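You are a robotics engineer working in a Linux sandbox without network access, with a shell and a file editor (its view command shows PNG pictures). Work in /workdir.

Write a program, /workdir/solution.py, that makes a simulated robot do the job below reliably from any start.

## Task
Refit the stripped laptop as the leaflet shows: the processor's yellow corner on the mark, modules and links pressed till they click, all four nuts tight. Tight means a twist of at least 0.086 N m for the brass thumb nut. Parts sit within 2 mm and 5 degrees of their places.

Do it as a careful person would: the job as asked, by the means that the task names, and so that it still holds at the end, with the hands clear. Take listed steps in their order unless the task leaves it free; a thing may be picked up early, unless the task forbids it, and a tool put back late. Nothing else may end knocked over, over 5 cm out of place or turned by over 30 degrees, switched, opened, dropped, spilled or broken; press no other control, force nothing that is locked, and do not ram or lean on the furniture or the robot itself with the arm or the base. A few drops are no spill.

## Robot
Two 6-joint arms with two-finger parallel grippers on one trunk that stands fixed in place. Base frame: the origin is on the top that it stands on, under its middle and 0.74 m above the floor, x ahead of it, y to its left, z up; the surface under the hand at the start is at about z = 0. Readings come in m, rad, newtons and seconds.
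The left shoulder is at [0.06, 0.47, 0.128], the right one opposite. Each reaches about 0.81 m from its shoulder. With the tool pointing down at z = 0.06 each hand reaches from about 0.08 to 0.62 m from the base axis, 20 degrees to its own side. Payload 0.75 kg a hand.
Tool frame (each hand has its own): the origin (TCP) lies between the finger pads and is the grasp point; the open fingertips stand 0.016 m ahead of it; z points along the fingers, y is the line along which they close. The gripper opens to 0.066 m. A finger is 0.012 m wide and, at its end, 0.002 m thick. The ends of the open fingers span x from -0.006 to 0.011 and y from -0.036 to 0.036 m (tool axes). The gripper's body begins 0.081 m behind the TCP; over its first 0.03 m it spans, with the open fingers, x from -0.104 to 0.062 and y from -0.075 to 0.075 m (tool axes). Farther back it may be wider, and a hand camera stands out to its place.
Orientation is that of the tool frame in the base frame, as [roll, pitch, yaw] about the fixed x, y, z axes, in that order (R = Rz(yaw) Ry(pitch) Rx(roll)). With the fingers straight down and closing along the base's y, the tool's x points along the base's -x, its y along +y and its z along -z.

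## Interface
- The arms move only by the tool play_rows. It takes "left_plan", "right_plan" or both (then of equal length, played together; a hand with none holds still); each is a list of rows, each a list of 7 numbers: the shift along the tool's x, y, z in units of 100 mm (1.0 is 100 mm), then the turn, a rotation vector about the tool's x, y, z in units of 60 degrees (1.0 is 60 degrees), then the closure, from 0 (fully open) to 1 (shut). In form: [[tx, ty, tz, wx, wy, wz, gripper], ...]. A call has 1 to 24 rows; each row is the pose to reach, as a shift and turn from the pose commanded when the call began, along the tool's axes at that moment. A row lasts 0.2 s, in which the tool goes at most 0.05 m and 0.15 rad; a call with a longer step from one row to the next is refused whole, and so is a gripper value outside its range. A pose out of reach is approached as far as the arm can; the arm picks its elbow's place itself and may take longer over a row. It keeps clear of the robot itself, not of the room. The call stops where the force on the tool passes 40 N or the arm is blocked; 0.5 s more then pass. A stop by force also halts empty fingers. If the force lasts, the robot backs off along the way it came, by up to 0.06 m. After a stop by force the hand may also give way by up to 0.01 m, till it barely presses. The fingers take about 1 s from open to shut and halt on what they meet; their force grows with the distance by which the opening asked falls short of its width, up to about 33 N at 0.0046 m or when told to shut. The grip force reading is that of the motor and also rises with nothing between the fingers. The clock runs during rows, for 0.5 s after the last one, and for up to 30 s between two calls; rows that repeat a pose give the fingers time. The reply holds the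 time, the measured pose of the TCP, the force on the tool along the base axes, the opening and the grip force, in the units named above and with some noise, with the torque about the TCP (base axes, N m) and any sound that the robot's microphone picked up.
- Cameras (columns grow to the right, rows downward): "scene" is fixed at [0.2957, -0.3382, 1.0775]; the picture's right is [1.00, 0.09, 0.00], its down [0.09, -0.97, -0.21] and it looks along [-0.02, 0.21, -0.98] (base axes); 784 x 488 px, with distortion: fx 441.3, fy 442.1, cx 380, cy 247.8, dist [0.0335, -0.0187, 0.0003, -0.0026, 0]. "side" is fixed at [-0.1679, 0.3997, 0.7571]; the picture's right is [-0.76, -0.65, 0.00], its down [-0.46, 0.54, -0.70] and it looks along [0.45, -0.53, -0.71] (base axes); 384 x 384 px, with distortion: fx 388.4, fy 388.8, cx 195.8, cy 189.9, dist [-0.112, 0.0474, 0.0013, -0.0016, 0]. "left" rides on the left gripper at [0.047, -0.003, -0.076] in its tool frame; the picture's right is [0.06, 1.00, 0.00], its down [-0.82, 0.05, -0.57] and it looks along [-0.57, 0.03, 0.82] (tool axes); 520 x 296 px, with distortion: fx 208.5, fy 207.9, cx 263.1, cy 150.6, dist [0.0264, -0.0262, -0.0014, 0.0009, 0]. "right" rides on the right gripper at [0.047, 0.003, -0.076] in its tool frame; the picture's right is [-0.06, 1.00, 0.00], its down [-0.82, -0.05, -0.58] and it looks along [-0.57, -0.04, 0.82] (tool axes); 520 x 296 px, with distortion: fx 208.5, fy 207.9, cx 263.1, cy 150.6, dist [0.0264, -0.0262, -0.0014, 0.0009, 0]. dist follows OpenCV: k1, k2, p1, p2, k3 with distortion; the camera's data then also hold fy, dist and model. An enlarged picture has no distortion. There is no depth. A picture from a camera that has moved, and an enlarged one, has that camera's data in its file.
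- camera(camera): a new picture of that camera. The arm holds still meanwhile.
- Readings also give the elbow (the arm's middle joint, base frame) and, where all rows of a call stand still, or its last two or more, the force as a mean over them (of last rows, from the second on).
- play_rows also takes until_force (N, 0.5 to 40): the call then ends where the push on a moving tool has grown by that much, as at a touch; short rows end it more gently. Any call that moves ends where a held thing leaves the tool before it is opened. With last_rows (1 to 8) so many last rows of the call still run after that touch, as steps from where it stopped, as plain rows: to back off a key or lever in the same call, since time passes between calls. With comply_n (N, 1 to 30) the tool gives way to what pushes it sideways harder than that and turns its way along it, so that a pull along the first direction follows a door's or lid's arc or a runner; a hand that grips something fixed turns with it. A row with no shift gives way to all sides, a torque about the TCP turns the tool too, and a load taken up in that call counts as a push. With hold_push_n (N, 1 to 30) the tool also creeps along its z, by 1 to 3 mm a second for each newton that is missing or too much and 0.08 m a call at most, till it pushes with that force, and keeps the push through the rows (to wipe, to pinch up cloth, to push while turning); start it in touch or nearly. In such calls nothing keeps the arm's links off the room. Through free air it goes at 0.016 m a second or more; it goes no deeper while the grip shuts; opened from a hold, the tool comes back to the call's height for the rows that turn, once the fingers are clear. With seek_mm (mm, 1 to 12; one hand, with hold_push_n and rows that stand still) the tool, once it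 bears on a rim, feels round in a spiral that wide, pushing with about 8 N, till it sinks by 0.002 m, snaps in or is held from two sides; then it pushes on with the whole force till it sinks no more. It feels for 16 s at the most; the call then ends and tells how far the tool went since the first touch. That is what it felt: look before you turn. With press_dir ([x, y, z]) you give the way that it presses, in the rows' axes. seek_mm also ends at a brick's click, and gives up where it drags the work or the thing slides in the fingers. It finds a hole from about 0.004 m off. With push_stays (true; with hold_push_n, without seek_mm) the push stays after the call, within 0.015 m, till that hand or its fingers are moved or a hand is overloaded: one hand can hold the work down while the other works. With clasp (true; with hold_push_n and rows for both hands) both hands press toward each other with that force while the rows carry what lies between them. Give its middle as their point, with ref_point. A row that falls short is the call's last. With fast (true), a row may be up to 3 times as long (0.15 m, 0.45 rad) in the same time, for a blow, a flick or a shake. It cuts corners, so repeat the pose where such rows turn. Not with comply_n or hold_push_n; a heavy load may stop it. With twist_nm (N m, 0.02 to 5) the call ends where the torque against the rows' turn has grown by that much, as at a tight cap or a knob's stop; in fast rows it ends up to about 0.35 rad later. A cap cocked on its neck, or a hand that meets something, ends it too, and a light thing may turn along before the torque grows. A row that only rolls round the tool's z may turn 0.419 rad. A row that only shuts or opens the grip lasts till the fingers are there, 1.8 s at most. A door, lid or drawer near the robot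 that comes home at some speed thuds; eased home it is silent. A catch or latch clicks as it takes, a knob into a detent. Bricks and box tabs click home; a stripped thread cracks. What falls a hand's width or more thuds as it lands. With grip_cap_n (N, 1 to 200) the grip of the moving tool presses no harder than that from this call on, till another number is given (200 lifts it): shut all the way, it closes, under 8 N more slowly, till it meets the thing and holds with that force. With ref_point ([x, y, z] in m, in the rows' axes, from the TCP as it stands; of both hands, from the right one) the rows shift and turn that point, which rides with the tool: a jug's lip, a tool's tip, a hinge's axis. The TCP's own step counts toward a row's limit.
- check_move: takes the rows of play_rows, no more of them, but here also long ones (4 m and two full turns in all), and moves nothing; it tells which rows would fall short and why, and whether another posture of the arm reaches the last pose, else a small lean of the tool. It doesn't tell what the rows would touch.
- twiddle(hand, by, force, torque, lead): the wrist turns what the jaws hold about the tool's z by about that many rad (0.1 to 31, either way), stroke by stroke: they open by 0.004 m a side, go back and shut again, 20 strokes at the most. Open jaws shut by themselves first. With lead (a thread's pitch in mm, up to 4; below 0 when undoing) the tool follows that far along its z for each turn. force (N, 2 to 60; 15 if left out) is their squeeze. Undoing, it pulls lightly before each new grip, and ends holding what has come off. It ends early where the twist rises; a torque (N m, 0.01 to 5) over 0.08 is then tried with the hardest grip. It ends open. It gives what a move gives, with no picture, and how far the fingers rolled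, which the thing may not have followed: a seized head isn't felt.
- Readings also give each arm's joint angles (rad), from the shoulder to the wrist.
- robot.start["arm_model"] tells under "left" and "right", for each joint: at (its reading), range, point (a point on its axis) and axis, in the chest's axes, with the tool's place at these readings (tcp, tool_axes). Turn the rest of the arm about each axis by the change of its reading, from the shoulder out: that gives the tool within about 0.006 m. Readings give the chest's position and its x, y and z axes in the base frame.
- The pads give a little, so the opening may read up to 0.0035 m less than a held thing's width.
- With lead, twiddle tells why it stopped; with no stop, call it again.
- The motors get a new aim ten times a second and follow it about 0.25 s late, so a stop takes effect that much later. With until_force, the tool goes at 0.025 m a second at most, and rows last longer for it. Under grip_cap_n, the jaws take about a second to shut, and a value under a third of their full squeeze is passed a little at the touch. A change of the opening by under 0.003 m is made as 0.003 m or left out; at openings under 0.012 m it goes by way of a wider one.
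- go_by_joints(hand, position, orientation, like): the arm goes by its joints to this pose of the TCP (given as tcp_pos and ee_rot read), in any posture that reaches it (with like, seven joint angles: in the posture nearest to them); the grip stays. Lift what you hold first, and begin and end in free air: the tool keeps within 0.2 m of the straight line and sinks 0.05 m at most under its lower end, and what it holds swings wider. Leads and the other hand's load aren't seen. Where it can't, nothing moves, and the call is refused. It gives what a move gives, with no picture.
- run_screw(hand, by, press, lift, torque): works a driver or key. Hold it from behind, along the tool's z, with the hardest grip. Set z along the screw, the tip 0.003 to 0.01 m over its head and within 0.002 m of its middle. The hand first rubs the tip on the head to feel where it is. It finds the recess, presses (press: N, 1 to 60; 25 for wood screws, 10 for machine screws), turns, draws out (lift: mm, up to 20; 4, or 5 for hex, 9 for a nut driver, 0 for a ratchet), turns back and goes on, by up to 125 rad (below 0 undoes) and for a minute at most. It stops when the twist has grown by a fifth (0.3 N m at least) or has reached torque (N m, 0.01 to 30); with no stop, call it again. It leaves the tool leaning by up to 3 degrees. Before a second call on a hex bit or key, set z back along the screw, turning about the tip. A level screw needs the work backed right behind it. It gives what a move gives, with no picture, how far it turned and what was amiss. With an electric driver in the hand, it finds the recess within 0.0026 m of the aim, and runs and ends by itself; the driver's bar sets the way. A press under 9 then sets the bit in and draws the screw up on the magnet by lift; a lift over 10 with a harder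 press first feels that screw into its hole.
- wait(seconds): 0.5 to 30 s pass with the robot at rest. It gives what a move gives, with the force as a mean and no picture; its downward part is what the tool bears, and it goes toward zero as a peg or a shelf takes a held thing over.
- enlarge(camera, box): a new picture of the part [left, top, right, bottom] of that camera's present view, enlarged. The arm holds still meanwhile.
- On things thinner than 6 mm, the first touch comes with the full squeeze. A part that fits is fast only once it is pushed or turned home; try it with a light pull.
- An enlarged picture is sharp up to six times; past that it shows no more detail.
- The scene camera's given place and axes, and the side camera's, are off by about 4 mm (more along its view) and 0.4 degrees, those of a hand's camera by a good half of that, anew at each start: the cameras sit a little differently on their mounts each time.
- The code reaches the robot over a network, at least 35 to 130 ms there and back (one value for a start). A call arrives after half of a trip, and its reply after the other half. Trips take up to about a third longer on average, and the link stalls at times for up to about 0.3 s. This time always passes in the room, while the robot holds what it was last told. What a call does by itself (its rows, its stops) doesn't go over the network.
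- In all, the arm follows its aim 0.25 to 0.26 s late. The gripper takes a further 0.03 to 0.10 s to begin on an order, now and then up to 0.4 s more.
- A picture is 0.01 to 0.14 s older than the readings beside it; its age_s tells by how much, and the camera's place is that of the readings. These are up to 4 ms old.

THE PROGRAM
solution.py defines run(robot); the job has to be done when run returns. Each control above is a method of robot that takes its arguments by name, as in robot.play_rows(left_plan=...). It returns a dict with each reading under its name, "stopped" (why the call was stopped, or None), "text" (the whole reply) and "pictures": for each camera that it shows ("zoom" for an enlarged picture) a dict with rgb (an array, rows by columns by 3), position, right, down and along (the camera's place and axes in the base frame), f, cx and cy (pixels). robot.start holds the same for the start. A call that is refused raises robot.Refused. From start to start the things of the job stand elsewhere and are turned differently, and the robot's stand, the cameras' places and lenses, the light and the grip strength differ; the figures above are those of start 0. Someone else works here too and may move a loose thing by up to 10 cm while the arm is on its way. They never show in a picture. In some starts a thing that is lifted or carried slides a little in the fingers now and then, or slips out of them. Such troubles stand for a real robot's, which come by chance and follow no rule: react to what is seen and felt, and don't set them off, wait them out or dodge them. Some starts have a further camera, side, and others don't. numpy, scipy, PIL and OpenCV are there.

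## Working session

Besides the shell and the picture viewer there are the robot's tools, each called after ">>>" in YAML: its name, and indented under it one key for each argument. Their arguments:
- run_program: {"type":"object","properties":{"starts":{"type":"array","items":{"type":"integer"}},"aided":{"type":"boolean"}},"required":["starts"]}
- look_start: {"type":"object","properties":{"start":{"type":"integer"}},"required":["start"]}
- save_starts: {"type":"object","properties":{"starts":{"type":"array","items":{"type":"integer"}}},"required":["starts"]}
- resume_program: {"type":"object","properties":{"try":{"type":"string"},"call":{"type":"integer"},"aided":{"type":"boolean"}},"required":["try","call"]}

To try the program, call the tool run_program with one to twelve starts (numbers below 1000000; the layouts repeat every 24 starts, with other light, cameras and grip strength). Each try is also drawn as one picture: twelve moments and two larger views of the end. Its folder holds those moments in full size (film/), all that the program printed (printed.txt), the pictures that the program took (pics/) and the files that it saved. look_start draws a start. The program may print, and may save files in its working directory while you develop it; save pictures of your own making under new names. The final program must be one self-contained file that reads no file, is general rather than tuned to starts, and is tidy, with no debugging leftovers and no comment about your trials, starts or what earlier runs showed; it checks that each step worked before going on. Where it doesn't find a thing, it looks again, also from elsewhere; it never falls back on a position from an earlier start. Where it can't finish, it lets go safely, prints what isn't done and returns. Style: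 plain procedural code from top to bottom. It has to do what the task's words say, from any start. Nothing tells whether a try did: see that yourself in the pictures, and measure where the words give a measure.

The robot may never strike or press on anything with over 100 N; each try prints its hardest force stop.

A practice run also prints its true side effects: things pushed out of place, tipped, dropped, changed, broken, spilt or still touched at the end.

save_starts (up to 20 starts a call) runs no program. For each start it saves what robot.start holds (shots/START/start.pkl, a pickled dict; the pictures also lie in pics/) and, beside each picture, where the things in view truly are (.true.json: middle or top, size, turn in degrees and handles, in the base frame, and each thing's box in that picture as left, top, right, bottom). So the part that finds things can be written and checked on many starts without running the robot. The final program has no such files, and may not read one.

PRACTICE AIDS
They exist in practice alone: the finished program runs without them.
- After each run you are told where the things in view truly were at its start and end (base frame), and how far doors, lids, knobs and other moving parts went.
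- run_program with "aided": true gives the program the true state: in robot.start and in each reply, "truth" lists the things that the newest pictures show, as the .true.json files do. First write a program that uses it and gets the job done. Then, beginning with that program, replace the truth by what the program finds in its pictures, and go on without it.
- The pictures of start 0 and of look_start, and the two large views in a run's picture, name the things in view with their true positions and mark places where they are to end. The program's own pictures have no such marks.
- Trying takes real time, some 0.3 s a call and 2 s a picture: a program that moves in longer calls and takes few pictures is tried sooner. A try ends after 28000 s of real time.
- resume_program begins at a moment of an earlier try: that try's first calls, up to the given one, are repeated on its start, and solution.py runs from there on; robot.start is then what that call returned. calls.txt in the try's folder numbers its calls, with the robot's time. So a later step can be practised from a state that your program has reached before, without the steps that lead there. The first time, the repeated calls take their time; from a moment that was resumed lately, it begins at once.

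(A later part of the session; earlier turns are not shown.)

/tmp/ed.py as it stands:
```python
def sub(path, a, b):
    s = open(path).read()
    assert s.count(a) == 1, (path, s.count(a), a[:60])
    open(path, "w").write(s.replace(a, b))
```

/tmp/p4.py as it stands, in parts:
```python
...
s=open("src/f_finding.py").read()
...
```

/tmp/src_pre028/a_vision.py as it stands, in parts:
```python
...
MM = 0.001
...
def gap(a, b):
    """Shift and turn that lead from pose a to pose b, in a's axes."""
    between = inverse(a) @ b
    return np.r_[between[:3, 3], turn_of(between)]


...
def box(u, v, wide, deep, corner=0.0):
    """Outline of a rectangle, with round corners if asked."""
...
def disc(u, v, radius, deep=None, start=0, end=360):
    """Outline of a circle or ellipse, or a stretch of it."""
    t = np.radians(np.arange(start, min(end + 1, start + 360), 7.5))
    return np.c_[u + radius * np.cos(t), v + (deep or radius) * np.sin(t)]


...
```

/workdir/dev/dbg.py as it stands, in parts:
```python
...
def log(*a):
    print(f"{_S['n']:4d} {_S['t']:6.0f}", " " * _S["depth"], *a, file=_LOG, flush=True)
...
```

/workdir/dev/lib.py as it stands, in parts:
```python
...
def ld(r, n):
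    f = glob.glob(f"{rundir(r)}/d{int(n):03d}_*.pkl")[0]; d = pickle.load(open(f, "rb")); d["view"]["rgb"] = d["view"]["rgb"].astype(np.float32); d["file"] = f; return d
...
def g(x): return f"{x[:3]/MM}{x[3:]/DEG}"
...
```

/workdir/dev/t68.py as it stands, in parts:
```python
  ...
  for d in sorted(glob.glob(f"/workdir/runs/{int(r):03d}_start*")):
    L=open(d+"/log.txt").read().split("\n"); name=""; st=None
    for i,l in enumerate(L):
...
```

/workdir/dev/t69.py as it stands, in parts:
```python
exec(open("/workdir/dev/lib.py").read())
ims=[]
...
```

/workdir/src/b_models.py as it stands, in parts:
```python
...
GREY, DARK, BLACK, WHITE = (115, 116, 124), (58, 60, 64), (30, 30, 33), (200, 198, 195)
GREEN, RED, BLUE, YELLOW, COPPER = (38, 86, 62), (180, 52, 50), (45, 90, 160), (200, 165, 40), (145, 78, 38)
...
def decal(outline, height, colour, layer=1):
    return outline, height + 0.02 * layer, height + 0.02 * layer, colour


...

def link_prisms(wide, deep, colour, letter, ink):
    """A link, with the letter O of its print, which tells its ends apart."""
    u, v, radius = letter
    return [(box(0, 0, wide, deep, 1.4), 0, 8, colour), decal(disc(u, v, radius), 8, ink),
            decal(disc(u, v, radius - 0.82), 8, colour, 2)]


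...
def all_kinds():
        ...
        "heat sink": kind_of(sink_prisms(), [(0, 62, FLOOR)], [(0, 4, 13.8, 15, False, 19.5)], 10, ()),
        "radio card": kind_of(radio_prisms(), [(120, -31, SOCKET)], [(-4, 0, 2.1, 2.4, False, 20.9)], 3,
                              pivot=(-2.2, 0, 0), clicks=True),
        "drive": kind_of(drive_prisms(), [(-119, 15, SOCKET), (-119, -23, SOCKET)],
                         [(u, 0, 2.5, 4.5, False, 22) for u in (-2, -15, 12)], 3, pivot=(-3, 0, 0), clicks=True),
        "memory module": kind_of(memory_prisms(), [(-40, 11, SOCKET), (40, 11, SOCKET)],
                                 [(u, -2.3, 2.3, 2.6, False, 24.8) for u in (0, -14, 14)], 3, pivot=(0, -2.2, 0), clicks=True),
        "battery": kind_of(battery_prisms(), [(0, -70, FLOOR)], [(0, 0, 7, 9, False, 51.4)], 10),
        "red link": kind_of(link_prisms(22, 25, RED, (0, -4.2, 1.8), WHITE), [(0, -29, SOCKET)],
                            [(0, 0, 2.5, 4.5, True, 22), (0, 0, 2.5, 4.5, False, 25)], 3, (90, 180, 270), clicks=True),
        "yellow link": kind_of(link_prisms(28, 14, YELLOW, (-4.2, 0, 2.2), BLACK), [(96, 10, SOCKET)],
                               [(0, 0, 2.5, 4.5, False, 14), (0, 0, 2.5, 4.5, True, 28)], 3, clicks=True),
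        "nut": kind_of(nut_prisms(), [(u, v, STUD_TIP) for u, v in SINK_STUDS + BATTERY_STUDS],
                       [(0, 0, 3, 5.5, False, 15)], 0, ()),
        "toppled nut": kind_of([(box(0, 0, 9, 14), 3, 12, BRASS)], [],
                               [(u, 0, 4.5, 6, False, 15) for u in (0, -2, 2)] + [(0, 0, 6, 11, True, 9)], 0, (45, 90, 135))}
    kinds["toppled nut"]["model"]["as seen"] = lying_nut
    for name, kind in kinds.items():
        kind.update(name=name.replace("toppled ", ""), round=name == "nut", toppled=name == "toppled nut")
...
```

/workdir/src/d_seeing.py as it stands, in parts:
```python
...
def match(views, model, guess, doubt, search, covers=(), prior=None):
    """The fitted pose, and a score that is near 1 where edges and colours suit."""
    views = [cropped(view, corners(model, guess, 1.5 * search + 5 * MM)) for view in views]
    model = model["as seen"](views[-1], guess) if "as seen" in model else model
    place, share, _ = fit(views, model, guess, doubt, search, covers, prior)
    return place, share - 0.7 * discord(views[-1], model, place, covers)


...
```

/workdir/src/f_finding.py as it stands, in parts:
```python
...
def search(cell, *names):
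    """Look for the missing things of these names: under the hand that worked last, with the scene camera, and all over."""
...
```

View /tmp/a.jpg

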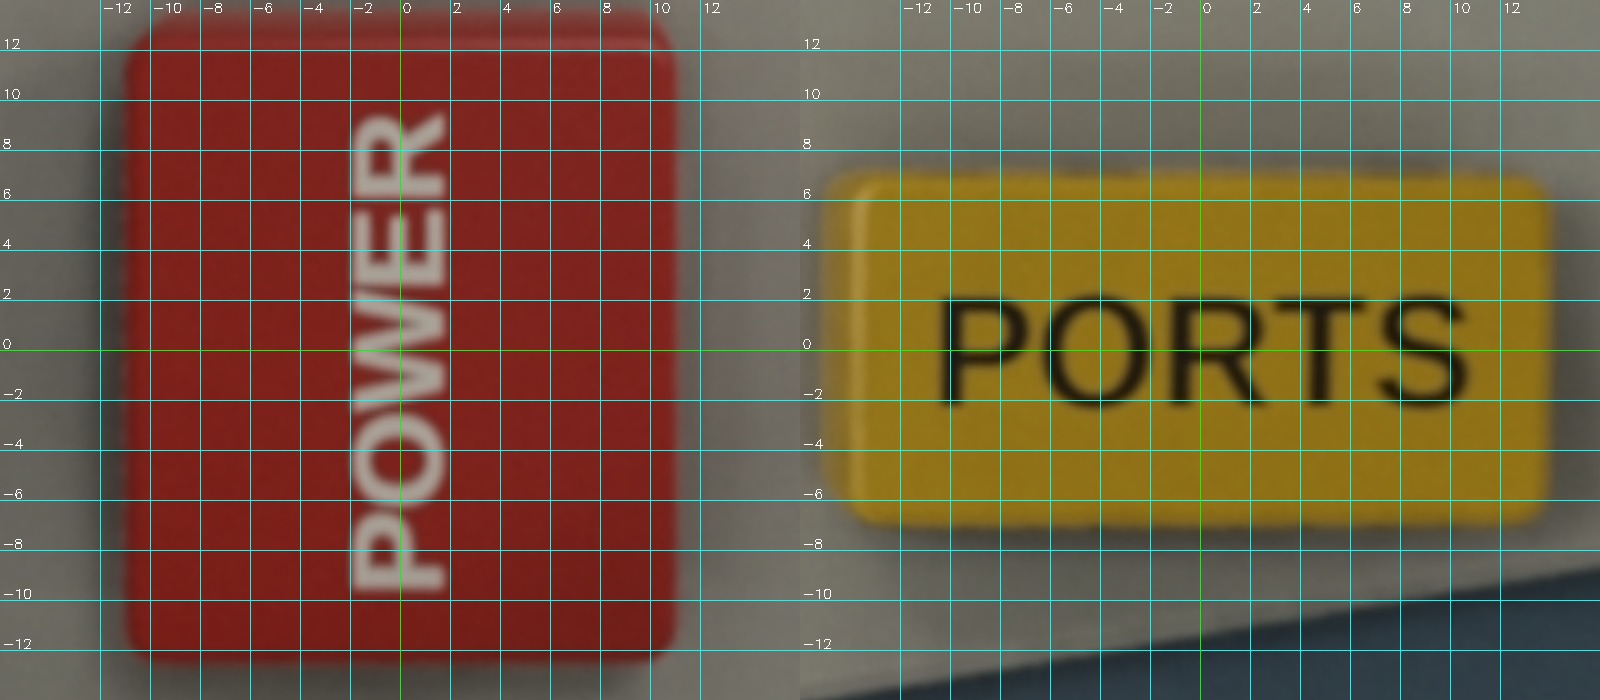

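```bash
cd /workdir && cat > dev/t70.py <<'EOF'
exec(open("/workdir/dev/lib.py").read())
import re
K=all_kinds()
for d in sorted(glob.glob("/workdir/runs/027_start*")):
    L=open(d+"/log.txt").read().split("\n"); r="27:"+d.split("start")[1]; last=None
    for i,l in enumerate(L):
        m=re.search(r"match (redlink|yellowlink) \[.*?\] s(-?[\d.]+) d .* d(\d+)_",l)
        if m and l.split()[0]!=last:
            last=l.split()[0]; D=ld(r,m[3]); model=K[m[1].replace("link"," link")]["model"]; g0=D["guess"]
            nxt=" ".join(L[i+1:i+3]); st="insp" if "inspect" in nxt else "take" if "opening" in L[i+1] else "hold"
            if st=="hold":
                a=match([D["view"]],model,g0,[1*MM,1*MM,.4*MM,.02,.02,.02],.003); b=match([D["view"]],model,g0,[.005]*3+[.15]*3,.01)
                print(r,m[3],m[1][:3],st,m[2],f"| {a[1]:.2f}",g(gap(g0,a[0])),f"| {b[1]:.2f}",g(gap(g0,b[0])))
            else:
                a=match([D["view"]],model,g0,[.003]*3+[.04]*3,.004); print(r,m[3],m[1][:3],st,m[2],f"| {a[1]:.2f}",g(gap(D["T"],a[0])))
EOF
python dev/t70.py > /tmp/o1; python - <<'EOF'
exec(open("/tmp/ed.py").read())
sub("/workdir/src/b_models.py",'''def link_prisms(wide, deep, colour, letter, ink):
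    """A link, with the letter O of its print, which tells its ends apart."""
    u, v, radius = letter
    return [(box(0, 0, wide, deep, 1.4), 0, 8, colour), decal(disc(u, v, radius), 8, ink),
            decal(disc(u, v, radius - 0.82), 8, colour, 2)]
''','''def red_link_prisms():
    """With the O and the stems of its print POWER, which tells its ends apart."""
    return [(box(0, 0, 22, 25, 1.4), 0, 8, RED), decal(disc(0, -4.3, 1.8), 8, WHITE), decal(disc(0, -4.3, 1), 8, RED, 2),
            *[decal(box(0, v, 3.6, 0.85), 8, WHITE) for v in (-9.1, 3, 6.5)]]


def yellow_link_prisms():
    """With the O and the stems of its print PORTS."""
    return [(box(0, 0, 28, 14, 1.4), 0, 8, YELLOW), decal(disc(-4.2, 0, 2.2), 8, BLACK), decal(disc(-4.2, 0, 1.4), 8, YELLOW, 2),
            *[decal(box(u, 0, 0.85, 4.3), 8, BLACK) for u in (-9.95, -0.8, 4.8)]]
''')
sub("/workdir/src/b_models.py","link_prisms(22, 25, RED, (0, -4.2, 1.8), WHITE)","red_link_prisms()")
sub("/workdir/src/b_models.py","link_prisms(28, 14, YELLOW, (-4.2, 0, 2.2), BLACK)","yellow_link_prisms()")
EOF
python dev/t70.py > /tmp/o2; echo OLD; grep hold /tmp/o1; echo NEW; cat /tmp/o2
```

```text
OLD
27:31 226 red hold 0.45 | 0.45 [-0.1  0.3  0.3][ 1.8 -0.4 -0.1] | 0.55 [-0.1  0.7  1. ][ 3.2 -0.2 -0.2]
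27:31 238 yel hold 0.42 | 0.42 [-0.1  0.1  0.1][ 0.  -1.5 -0.3] | 0.46 [0.3 0.1 0.9][ 0.2 -2.9 -0.5]
27:36 209 red hold 0.52 | 0.52 [-0.1  0.2  0.3][ 1.3 -0.1 -0.2] | 0.56 [-0.1  0.3  0.4][ 2.8 -0.1 -0.2]
27:36 220 yel hold 0.41 | 0.41 [0.3 0.1 0.3][ 0.2 -1.9  0.2] | 0.53 [0.9 0.1 1.4][ 0.4 -3.6  0.1]
27:37 202 red hold 0.79 | 0.79 [ 0.  -0.7  0.4][-1.   0.9 -0.4] | 0.80 [-0.1 -0.8  0.5][-1.2  1.4 -0.3]
27:37 213 yel hold 0.47 | 0.47 [-0.2  0.1  0.5][0.2 0.8 0.3] | 0.53 [-0.8  0.2  1.7][1.  3.  0.4]
27:39 231 red hold 0.44 | 0.44 [-0.1 -0.   0.1][ 0.6 -0.2  0.1] | 0.44 [0.5 1.8 7.1][-4.8 -3.   1.4]
27:39 239 red hold 0.26 | 0.26 [-0.  -1.3  0.1][-0.8  0.  -0. ] | 0.40 [-0.4 -1.  -0.2][ 3.9  3.5 -1.7]
27:39 242 red hold 0.45 | 0.45 [ 0.1  0.1 -0.1][ 0.5 -0.7 -0.1] | 0.45 [ 0.2 -0.3 -0.5][ 0.  -2.3  1.1]
27:39 245 red hold 0.38 | 0.38 [ 0. -0. -0.][ 0.1 -0.3  0.3] | 0.42 [ 0.2 -0.4 -0.5][-0.6 -2.6  2.1]
27:39 253 red hold 0.28 | 0.28 [-0.1 -1.6  0. ][1.7 0.9 0.6] | 0.03 [0.6 0.6 3.3][-4.6 -4.6  4.1]
27:39 265 yel hold 0.26 | 0.26 [-0.2 -0.2  0.3][ 0.3 -1.1  0.2] | 0.55 [-1.5  0.1  3. ][1.4 2.5 1.5]
27:39 277 yel hold 0.42 | 0.42 [-0.3  0.   0. ][0.2 0.5 0.3] | 0.42 [-0.3  0.1  0.1][0.6 0.6 0.6]
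27:45 261 red hold 0.72 | 0.72 [0.  0.6 0.9][-0.1  0.  -0.1] | 0.79 [-0.   0.3  1.5][-0.7  0.3  0. ]
27:45 272 yel hold 0.42 | 0.42 [0.7 0.1 0.4][0.7 0.7 0.3] | 0.46 [0.6 0.2 0.6][1.3 1.  0.5]
NEW
27:31 224 red take 0.67 | 0.72 [0.  0.  0.1][ 0.2 -0.3  0. ]
27:31 226 red hold 0.45 | 0.61 [-0.1  0.5  0.7][ 0.6 -0.3 -0.2] | 0.63 [-0.1  0.6  1. ][ 0.8 -0.4 -0.1]
27:31 229 red insp 0.70 | 0.72 [-0.  -0.  -0.1][-0.3 -0.1 -0. ]
27:31 233 red insp 0.65 | 0.73 [-0. -0. -0.][-0.1 -0.1 -0. ]
27:31 236 yel take 0.73 | 0.67 [ 0.2 -0.   0.2][-0.3 -2.1 -0.1]
27:31 238 yel hold 0.42 | 0.47 [-0.2  0.1  0.1][-0.1 -1.3 -0.4] | 0.49 [0.3 0.  1. ][-0.1 -2.6 -0.4]
27:31 241 yel insp 0.67 | 0.61 [ 0.  -0.   0.1][-0.3 -0.6 -0.1]
27:31 245 yel insp 0.65 | 0.59 [-0.1 -0.  -0. ][-0.4 -0.8 -0. ]
27:36 207 red take 0.76 | 0.81 [-0.  0.  0.][0. 0. 0.]
27:36 209 red hold 0.52 | 0.63 [-0.1  0.1  0.3][ 0.3 -0.2 -0.1] | 0.63 [-0.1  0.2  0.4][ 0.6 -0.2 -0.2]
27:36 211 red insp 0.72 | 0.74 [ 0.  -0.  -0.1][-0.4 -0.1  0. ]
27:36 215 red insp 0.64 | 0.71 [ 0. -0. -0.][-0.1 -0.1  0. ]
27:36 218 yel take 0.69 | 0.61 [ 0.1 -0.   0.1][-0.  -1.8 -0.1]
27:36 220 yel hold 0.41 | 0.47 [0.2 0.1 0.2][ 0.  -1.6  0.3] | 0.55 [0.9 0.1 1.4][ 0.3 -3.4  0.1]
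27:36 223 yel insp 0.70 | 0.60 [-0.  -0.  -0.1][-0.4 -0.9 -0. ]
27:36 227 yel insp 0.69 | 0.61 [ 0.1 -0.   0.2][-0.3 -1.5 -0. ]
27:37 200 red take 0.81 | 0.76 [-0.  -0.1  0.1][-1.3  0.1 -0. ]
27:37 202 red hold 0.79 | 0.68 [-0.  -0.7  0.5][-1.5  1.  -0.3] | 0.70 [-0.1 -0.8  0.6][-1.9  1.3 -0.3]
27:37 204 red insp 0.84 | 0.80 [-0.  -0.   0.1][-0.5 -0.  -0. ]
27:37 208 red insp 0.86 | 0.76 [-0.  -0.   0.1][-0.6 -0.  -0. ]
27:37 211 yel take 0.77 | 0.73 [ 0.1  0.  -0.1][ 0.1 -0.4  0. ]
27:37 213 yel hold 0.47 | 0.55 [-0.2  0.   0.4][0.2 0.8 0.3] | 0.58 [-0.8  0.2  1.5][0.7 2.8 0.4]
27:37 216 yel insp 0.66 | 0.65 [ 0.  -0.  -0.1][-0.2 -0.1 -0. ]
27:37 220 yel insp 0.71 | 0.66 [ 0.  -0.  -0.1][-0.1  0.  -0. ]
27:39 229 red take 0.73 | 0.76 [0.  0.  0.1][-0.1 -0.1  0. ]
27:39 231 red hold 0.44 | 0.54 [-0.1  0.1  0.4][-0.9 -0.3  0.1] | 0.22 [0.4 1.7 6.5][-2.1 -3.   1.3]
27:39 234 red insp 0.28 | 0.23 [0.1 0.  0. ][ 0.5 -0.7  0. ]
27:39 237 red take 0.58 | 0.67 [-0.   0.1  0.1][ 0.3  0.  -0.1]
27:39 239 red hold 0.26 | 0.42 [-0.1 -1.  -0.2][ 1.2  0.7 -0.5] | 0.46 [-0.4 -1.6 -1.3][ 0.4  2.5 -1. ]
27:39 242 red hold 0.45 | 0.49 [0.1 0.3 0.2][-1.6 -1.2  0.4] | 0.49 [ 0.3 -0.8 -1.3][-3.2 -2.4  1. ]
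27:39 245 red hold 0.38 | 0.46 [0.  0.2 0.2][-2.  -0.7  0.7] | 0.48 [ 0.2 -1.  -1.2][-4.  -2.1  1.3]
27:39 248 red insp 0.21 | 0.15 [-0.2 -1.1 -0.3][ 3.5  1.8 -0. ]
27:39 251 red take 0.59 | 0.67 [-0.  -0.1 -0.2][-0.5 -0.1  0.1]
27:39 253 red hold 0.28 | 0.45 [-0.1 -1.7 -0.1][1.4 1.2 0.3] | -0.07 [2.2 4.1 5.3][-10.1 -11.5   0.9]
27:39 256 red insp 0.62 | 0.68 [-0. -0. -0.][-0.1 -0.1  0. ]
27:39 260 red insp 0.62 | 0.70 [ 0. -0. -0.][-0.1 -0.1  0. ]
27:39 263 yel take 0.69 | 0.63 [-0.3  0.3  0.6][ 1.7  1.5 -0.1]
27:39 265 yel hold 0.26 | 0.35 [-0.2 -0.2  0.5][ 0.6 -1.1  0.6] | 0.55 [-1.5  0.   3. ][1.4 2.5 1.4]
27:39 268 yel insp 0.41 | 0.35 [-0.1  0.2  0.4][ 0.9  0.3 -0.2]
27:39 271 yel take 0.51 | 0.47 [-0.2 -0.  -0.3][ 0.3  2.1 -0.2]
27:39 273 yel take 0.69 | 0.58 [-0.1  0.   0.1][ 0.1  0.3 -0. ]
27:39 275 yel take 0.68 | 0.57 [-0.1  0.   0.1][-0.   0.3 -0. ]
27:39 277 yel hold 0.42 | 0.44 [-0.2  0.   0. ][0.2 0.6 0.3] | 0.44 [-0.3  0.1  0.1][0.6 0.7 0.5]
27:39 280 yel insp 0.68 | 0.53 [ 0. -0. -0.][-0.  0. -0.]
27:39 284 yel insp 0.66 | 0.52 [ 0. -0. -0.][ 0.   0.1 -0. ]
27:45 259 red take 0.77 | 0.61 [-0.  -0.2  0.4][-1.7 -0.2 -0. ]
27:45 261 red hold 0.72 | 0.52 [0.  1.  0.5][-0.8 -0.1 -0.2] | 0.61 [-0.   0.1  1.8][-2.2  0.3 -0. ]
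27:45 263 red insp 0.82 | 0.71 [ 0. -0.  0.][-0.6 -0.1 -0. ]
27:45 267 red insp 0.82 | 0.73 [ 0.  -0.   0.1][-0.4 -0.1  0. ]
27:45 270 yel take 0.71 | 0.63 [ 0.   0.1 -0. ][ 0.4 -0.1  0. ]
27:45 272 yel hold 0.42 | 0.50 [0.7 0.1 0.4][0.7 0.8 0.3] | 0.52 [0.6 0.2 0.6][1.4 1.1 0.5]
27:45 275 yel insp 0.61 | 0.56 [ 0.  -0.  -0.1][ 0.  -0.1 -0. ]
27:45 279 yel insp 0.62 | 0.57 [ 0.  -0.  -0.1][ 0.  -0.1 -0. ]
```

```bash
cd /workdir && ls && wc -l src/*.py && cat dbg.sh mk.sh && cat src/g_job.py
```

```text
__pycache__
dbg.sh
dev
mk.sh
pics
runs
shots
solution.py
src
start0
tab.py
  334 src/a_vision.py
  198 src/b_models.py
  214 src/c_arm.py
  164 src/d_seeing.py
  244 src/e_planning.py
  148 src/f_finding.py
  374 src/g_job.py
 1676 total
#!/bin/bash
# usage: dbg.sh 'python lines appended'
cat /workdir/src/[a-y]_*.py /workdir/dev/dbg.py > /workdir/solution.py; echo "$1" >> /workdir/solution.py; python -m py_compile /workdir/solution.py
#!/bin/bash
cat "$@" > /workdir/solution.py


# ------------------------------------------------------------------ taking and putting

def close_look(cell, arm, thing, margin):
    return look(cell, arm, corners(thing["kind"]["model"], thing["pose"], margin))


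def spot(cell, thing, way):
    """Go over the thing and see just how it lies. Returns whether it is there."""
    arm = way["arm"]
    travel(cell, arm, raised(thing["pose"] @ way["hold"] @ pose([0, 0, -0.03]), 0.025))
    set_opening(cell, arm, WIDEST)
    view = close_look(cell, arm, thing, 0.025)
    found = [(kind, *each) for kind in cell["kinds"].values() if kind["name"] == thing["kind"]["name"]
             for each in [recognise([view], kind, thing["pose"], 0.012), *sightings(view, kind, thing["pose"][:3, 3], 0.02, 1)]]
    kind, place, score = max(found, key=lambda each: each[2])
    if score > LIKELY:
        thing.update(kind=kind, pose=place)
    return score > LIKELY


def grip(cell, arm, tool, width):
    """Come down to tool and shut the fingers. Returns whether they have met a thing of this width; else they open again."""
    opening = WIDEST * (1 - arm["closure"])
    if steer(cell, arm, raised(tool, 2.5 * MM), 1.5 * MM):
        lower(cell, arm, tool, 0)
    if norm(miss(arm, tool)[:2]) > 3 * MM or miss(arm, tool)[2] > 1.5 * MM:
        return False
    set_opening(cell, arm, 0)
    if -4 * MM < arm["opening"] - width < 0.27 * width:
        return True
    set_opening(cell, arm, opening)
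    return False


def take(cell, thing, way):
    """Grip the thing and lift it. Returns whether the hand holds it."""
    arm = way["arm"]
    travel(cell, arm, raised(thing["pose"] @ way["hold"], 0.022))
    view = close_look(cell, arm, thing, 0.008)
    place, score = match([view], thing["kind"]["model"], thing["pose"], [0.002] * 3 + [0.01, 0.01, 0.03], 0.004)
    if score < 0.25:
        return False
    thing["pose"] = place
    set_opening(cell, arm, way["opening"])
    if grip(cell, arm, place @ way["hold"], way["width"]):
        arm.update(held=thing, hold=inverse(place) @ true_tool(arm), width=arm["opening"] + 1.2 * MM, origin=place)
        arm["hold"] = arm["hold"] @ pose([0, inverse(arm["hold"])[1, 3] - inverse(way["hold"])[1, 3], 0])
        cell["rests"].append((thing["kind"]["sole"], place))
        forget(cell, thing)
    move(cell, arm, raised(true_tool(arm), 0.03), pace=0.008)
    if arm["force"][2] < -10:
        put_back(cell, arm)
    return holding(arm)


def holding(arm):
    """Whether the fingers still have their thing between them."""
    if arm["held"] and arm["opening"] < 0.5 * arm["width"]:
        arm["held"] = None
    return arm["held"] is not None


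def check_hold(cell, arm):
    """See how the thing sits in the fingers, and where the hand is over the laptop. Returns whether the laptop was seen."""
    thing = arm["held"]
    model = thing["kind"]["model"]
    view = look(cell, arm)
    seen = learn(arm, view, cell["bench"], cell["laptop"], [(model, true_tool(arm, view["q"]) @ inverse(arm["hold"]))])
    thing["pose"] = true_tool(arm) @ inverse(arm["hold"])
    view = close_look(cell, arm, thing, 0.008)
    tool = true_tool(arm, view["q"])
    guess = tool @ inverse(arm["hold"])
    place, score = match([view], model, guess, [1 * MM, 1 * MM, 0.4 * MM, 0.02, 0.02, 0.02], 0.003)
    if score < 0.5:
        slid = match([view], model, guess, [0.005] * 3 + [0.15] * 3, 0.01)
        place, score = slid if slid[1] > score + 0.1 else (place, score)
    if score > 0.25:
        arm["hold"] = inverse(place) @ tool
    return seen


def land(cell, arm, tool, entry):
    """Come down from over tool till something bears the hand, past pins or guides that begin at the height entry."""
    steer(cell, arm, raised(tool, entry + 3 * MM), 1.1 * MM)
    lower(cell, arm, tool, 0.012)


def put(cell, arm, goal, entry=0.0, slack=0.006, attempts=range(8)):
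    """Set the held thing down at goal, in later attempts a little to one side or another.

    Returns whether it came down to within slack; the hand still grips it."""
    for attempt in attempts:
        travel(cell, arm, raised(goal @ arm["hold"], entry + 0.016))
        if not holding(arm):
            return False
        if not check_hold(cell, arm):
            travel(cell, arm, raised(goal @ arm["hold"], 0.07))
            if not check_hold(cell, arm):
                continue
            travel(cell, arm, raised(goal @ arm["hold"], entry + 0.016))
        aside = about(2, 2.4 * attempt)[:3, 0] * 0.8 * MM * (attempt > 1)
        land(cell, arm, pose(aside) @ goal @ arm["hold"], entry)
        if not holding(arm) or miss(arm, goal @ arm["hold"])[2] < slack:
            return holding(arm)
    return False


def let_go(cell, arm):
    """Open the fingers where they are, as far as there is room, and rise. Returns the thing."""
    thing, arm["held"] = arm["held"], None
    thing["pose"] = true_tool(arm) @ inverse(arm["hold"])
    relax(cell, arm)
    set_opening(cell, arm, roomiest(cell, relief(cell), true_tool(arm), arm["width"], (12, 8, 5))[0])
    move(cell, arm, raised(true_tool(arm), 0.03), pace=0.008)
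    return thing


def put_back(cell, arm):
    """Leave what the hand still holds where it was taken from."""
    if holding(arm):
        travel(cell, arm, raised(arm["origin"] @ arm["hold"], 0.016))
        land(cell, arm, arm["origin"] @ arm["hold"], 0)
    if holding(arm):
        cell["loose"].append(let_go(cell, arm))


def inspect(cell, arm, thing, seat):
    """Measure how a thing that was just let go lies: how far beside and above its seat, how much turned and tilted."""
    model = thing["kind"]["model"]
    set_opening(cell, arm, WIDEST)
    learn(arm, look(cell, arm), cell["bench"], cell["laptop"], [(model, thing["pose"])])
    view = close_look(cell, arm, thing, 0.01)
    found = [match([view], model, guess, [0.003] * 3 + [0.04] * 3, 0.004) for guess in (seat, thing["pose"])]
    thing["pose"], score = max(found, key=by_score)
    off = gap(seat, thing["pose"])
    return np.array([norm(off[:2]), off[2], abs(off[5]), norm(off[3:5])]) if score > LIKELY else np.full(4, np.inf)


# ------------------------------------------------------------------ pressing and screwing

SEATED, IN_SOCKET = (1.7 * MM, 2.6 * MM, 3.5 * DEG, 3.5 * DEG), (1.0 * MM, 4 * MM, 3 * DEG, 7 * DEG)
STROKE, PITCH, NUT_GRIP = 2.75, 0.7 * MM, 35.3 * MM
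# The wrist reads about 0.035 N m of its own friction beside the nut's twist, which grows by TWIST_RATE a radian.
TWIST_RATE, TIGHT = 0.2, 0.145


def press(cell, arm, thing, seat):
    """Press on the middle of a module or link with the shut fingertips till it clicks. Returns the arm that did it."""
    top = (0, 0, thing["kind"]["model"]["high"][2] / MM, 0, False, 0)
    ways = [(each, seat @ hold_for(top, flip, lean), 3 * lean ** 2 + 0.4 * (each is not arm))
            for each in cell["arms"] for flip in np.arange(4) * np.pi / 2 for lean in LEANS]
    arm, tool, _ = min(ways, key=lambda way: way[2] + strain(cell, *way[:2]) + 0.1 * norm(gap(true_tool(way[0]), way[1])))
    set_opening(cell, arm, 0)
    for slack in (1.3, 1.3, 1.6, 2, 2.5):
        travel(cell, arm, raised(tool, 0.018))
        learn(arm, look(cell, arm), cell["bench"], cell["laptop"], [(thing["kind"]["model"], thing["pose"])])
        land(cell, arm, tool, 1 * MM)
        if norm(miss(arm, tool)[:2]) < slack * MM:
            break
    for _ in range(9):
        if "snap" in cell["heard"] or arm["force"][2] > 29 or push(cell, arm, 4):
            break
    relax(cell, arm)
    move(cell, arm, raised(tool, 0.025), pace=0.008)
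    return arm


def seat_part(cell, arm, seat):
    """Lay the held part on its seat, and press it home if it is one that clicks. Returns whether it is there to stay."""
    thing, kind = arm["held"], arm["held"]["kind"]
    cell["heard"] = []
    put(cell, arm, seat, kind["entry"], (3.2 if kind["clicks"] else 2.2) * MM)
    if not holding(arm):
        return False
    off = inspect(cell, arm, let_go(cell, arm), seat)
    for _ in range(2):
        if kind["clicks"] and "snap" not in cell["heard"] and all(off < IN_SOCKET):
            arm = press(cell, arm, thing, seat)
            off = inspect(cell, arm, thing, seat)
    done = "snap" in cell["heard"] if kind["clicks"] else all(off < SEATED)
    settle(cell, thing, seat, done, None if all(off < SEATED) else "true in its socket")
    return done


def settle(cell, thing, seat, fitted, doubt):
    """Count a thing among the fitted ones, noting what about it is in doubt, or among the loose ones again."""
    if not fitted:
        cell["loose"].append(thing)
        return
    u, v, height = gap(cell["laptop"], seat)[:3] / MM
    cell["prisms"] += [(outline + [u, v], foot + height, top + height, colour) for outline, foot, top, colour in thing["kind"]["prisms"]]
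    cell["bench"] = laptop_shape(cell["prisms"])
    cell["fitted"].append(thing)
    cell["doubts"] += [f"a {thing['kind']['name']} may not be {doubt}"] if doubt else []


def screwed(seat, turn):
    """The motion of a nut that is turned down by this angle on the stud at seat."""
    return pose(seat[:3, 3] - [0, 0, PITCH * turn / (2 * np.pi)], [0, 0, -turn]) @ pose(-seat[:3, 3])


def wound_to(arm, seat, tool, wrist):
    """The tool's pose, turned about the stud so that the last joint has this angle."""
    return pose(seat[:3, 3], [0, 0, readings_for(arm, tool)[5] - wrist]) @ pose(-seat[:3, 3]) @ tool


def stroke(cell, arm, seat, angle, **options):
    """Turn the held nut down its stud by this angle. Returns why that was stopped, or None."""
    start, turns = true_tool(arm), np.linspace(0, angle, int(abs(angle) / 0.135) + 2)[1:]
    return play(cell, arm, [readings_for(arm, screwed(seat, turn) @ start) + arm["lead"] for turn in turns], **options)


def withstands_pull(cell, arm):
    """Whether a light pull leaves the hand where it is; else it has risen by some millimetres."""
    start = true_tool(arm)
    for _ in range(16):
        if miss(arm, start)[2] > 4 * MM or push(cell, arm, -2.5):
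            break
        if arm["force"][2] < -6.5:
            return not relax(cell, arm)
    return False


def thread_on(cell, arm, seat):
    """Set the held nut on its stud and give it a first turn. Returns whether the thread has taken.

    A nut that slides all the way down the stud is upside down."""
    for attempt in range(9):
        goal = wound_to(arm, seat, seat @ arm["hold"], -STROKE) @ inverse(arm["hold"])
        if put(cell, arm, goal, attempts=[attempt]) and miss(arm, goal @ arm["hold"])[2] > -6 * MM:
            stroke(cell, arm, seat, STROKE - arm["q"][5])
        if holding(arm) and miss(arm, goal @ arm["hold"])[2] < -6 * MM:
            arm["held"]["upside down"] = True
            relax(cell, arm)
            move(cell, arm, raised(true_tool(arm), 0.02), pace=0.004)
            return False
        if not holding(arm) or withstands_pull(cell, arm):
            return holding(arm)
    return False


def grip_anew(cell, arm, seat, wrist):
    """Let go of the nut, wind the wrist back over it and take it by its upper part. Returns whether it is held."""
    tool = wound_to(arm, seat, pose([*seat[:2, 3], NUT_GRIP]) @ hold_for((0, 0, 0, 0, False, 0), 0, 0), wrist)
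    relax(cell, arm)
    set_opening(cell, arm, arm["width"] + 8.5 * MM)
    for attempt in range(5):
        move(cell, arm, raised(true_tool(arm), 0.015), raised(tool, 0.016))
        if attempt:
            learn(arm, look(cell, arm), cell["bench"], cell["laptop"])
        if grip(cell, arm, tool, arm["width"]):
            return True
    return False


def wring(cell, arm, seat):
    """Ease a nut back and turn it on again in small steps, as much farther as its twist falls short.

    Returns whether it was tight both on the way and at the end, which a mere snag is not, and the highest twist."""
    step, twists, running = 0.045, [0.0], 0.0
    stroke(cell, arm, seat, -9 * step)
    for count in range(1, 29):
        if arm["q"][5] > STROKE + 0.2 or stroke(cell, arm, seat, step):
            break
        twists.append(arm["twist"])
        running = np.mean(twists[:7][-5:]) + 5 * step * TWIST_RATE
        if count > 9 + max(TIGHT + 0.035 - running, 0) / (step * TWIST_RATE) and np.mean(twists[-3:]) > TIGHT:
            return running > TIGHT, max(twists)
    return False, max(twists)


def tighten(cell, arm, seat):
    """Turn the nut down, stroke by stroke, and wring it once it meets its seat. Returns whether it is tight."""
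    met = False
    for _ in range(22):
        if not (met and -2.55 < arm["q"][5] < 1.5) and not grip_anew(cell, arm, seat, -1.0 if met else -STROKE):
            return False
        if met:
            tight, highest = wring(cell, arm, seat)
            if tight:
                return True
            met = highest > 0.11
        else:
            met = stroke(cell, arm, seat, STROKE - arm["q"][5], twist_nm=0.08)
    return False


def screw_on(cell, arm, seat):
    """Screw the held nut down on its stud. Returns whether it has gone on."""
    thing = arm["held"]
    if not thread_on(cell, arm, seat):
        put_back(cell, arm)
        return False
    tight = tighten(cell, arm, seat)
    seat = pose([*seat[:2, 3], NUT_FOOT * MM], seat[:3, :3])
    arm.update(held=thing, hold=inverse(seat) @ true_tool(arm))
    on_stud = inspect(cell, arm, let_go(cell, arm), seat)[0] < 3 * MM or tight
    settle(cell, thing, seat, on_stud, None if tight else "tight")
    return on_stud


# ------------------------------------------------------------------ the job

ORDER = [("blue speaker", 0), ("red speaker", 0), ("fan", 0), ("fan", 1), ("port board", 0), ("processor", 0),
         ("heat sink", 0), ("nut", 0), ("nut", 1), ("radio card", 0), ("drive", 0), ("drive", 1), ("memory module", 0),
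         ("memory module", 1), ("battery", 0), ("nut", 2), ("nut", 3), ("red link", 0), ("yellow link", 0)]


def fetch(cell, thing, seat):
    """Take a loose thing for this seat. Returns the way in which it is held, or None."""
    way = plan(cell, thing, seat)
    way = way and spot(cell, thing, way) and plan(cell, thing, seat)
    if way and take(cell, thing, way):
        return way
    thing["misses"] = thing.get("misses", 0) + 1
    if not way or thing["misses"] > 2:
        forget(cell, thing)
        cell["mirages"].append(thing)
    return None


def fit_part(cell, name, number):
    """Bring a part of this name to its seat, by way of a new hold where one won't do. Returns whether that worked.

    One that gets lost is looked for at once, even if there are others, since it may have fallen in their way."""
    seat, things = cell["laptop"] @ pose(np.array(cell["kinds"][name]["seats"][number]) * MM), []
    for _ in range(16):
        if len(loose_ones(cell, name, seat)) < max(len(things), 1):
            search(cell, name)
        things = loose_ones(cell, name, seat)
        way = things and fetch(cell, things[0], seat)
        if way and not way["final"]:
            put(cell, way["arm"], way["goal"])
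            if holding(way["arm"]):
                thing = let_go(cell, way["arm"])
                cell["loose"].append({"kind": thing["kind"], "pose": levelled(thing["pose"]), **way.get("after", {})})
        elif way and (screw_on if name == "nut" else seat_part)(cell, way["arm"], seat):
            return True
    return False


def get_ready(cell):
    """Find the laptop and the parts, and learn the arms' errors. Returns whether that worked."""
    for outward in PARKS:
        for arm in cell["arms"]:
            park(cell, arm, outward)
        view = find_laptop(cell)
        if view:
            survey_table(cell, view)
            return all(calibrate(cell, arm) or calibrate(cell, arm) for arm in cell["arms"])
    return False


def run(robot):
    cell = {"robot": robot, "arms": [new_arm(robot.start, hand) for hand in HANDS], "kinds": all_kinds(),
            "scene": as_view(robot.start["pictures"]["scene"]), "mat": shape(mat_prisms(), 50), "prisms": laptop_prisms(),
            "bench": laptop_shape(laptop_prisms()), "loose": [], "fitted": [], "sightings": [], "mirages": [], "rests": [],
            "heard": [], "doubts": []}
    to_do = list(ORDER)
    try:
        if get_ready(cell):
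            search(cell, *dict(ORDER))
            while to_do and fit_part(cell, *to_do[0]):
                to_do.pop(0)
    except robot.Refused as refusal:
        print("The robot refused a call:", refusal)
    for arm in sorted(cell["arms"], key=lambda arm: not arm["busy"]):
        with suppress(robot.Refused):
            put_back(cell, arm)
            park(cell, arm)
    left = cell["doubts"] + [f"a {name} is not fitted" for name, _ in to_do]
    print("Not done: " + "; ".join(left) if left else "All parts are fitted.")
```

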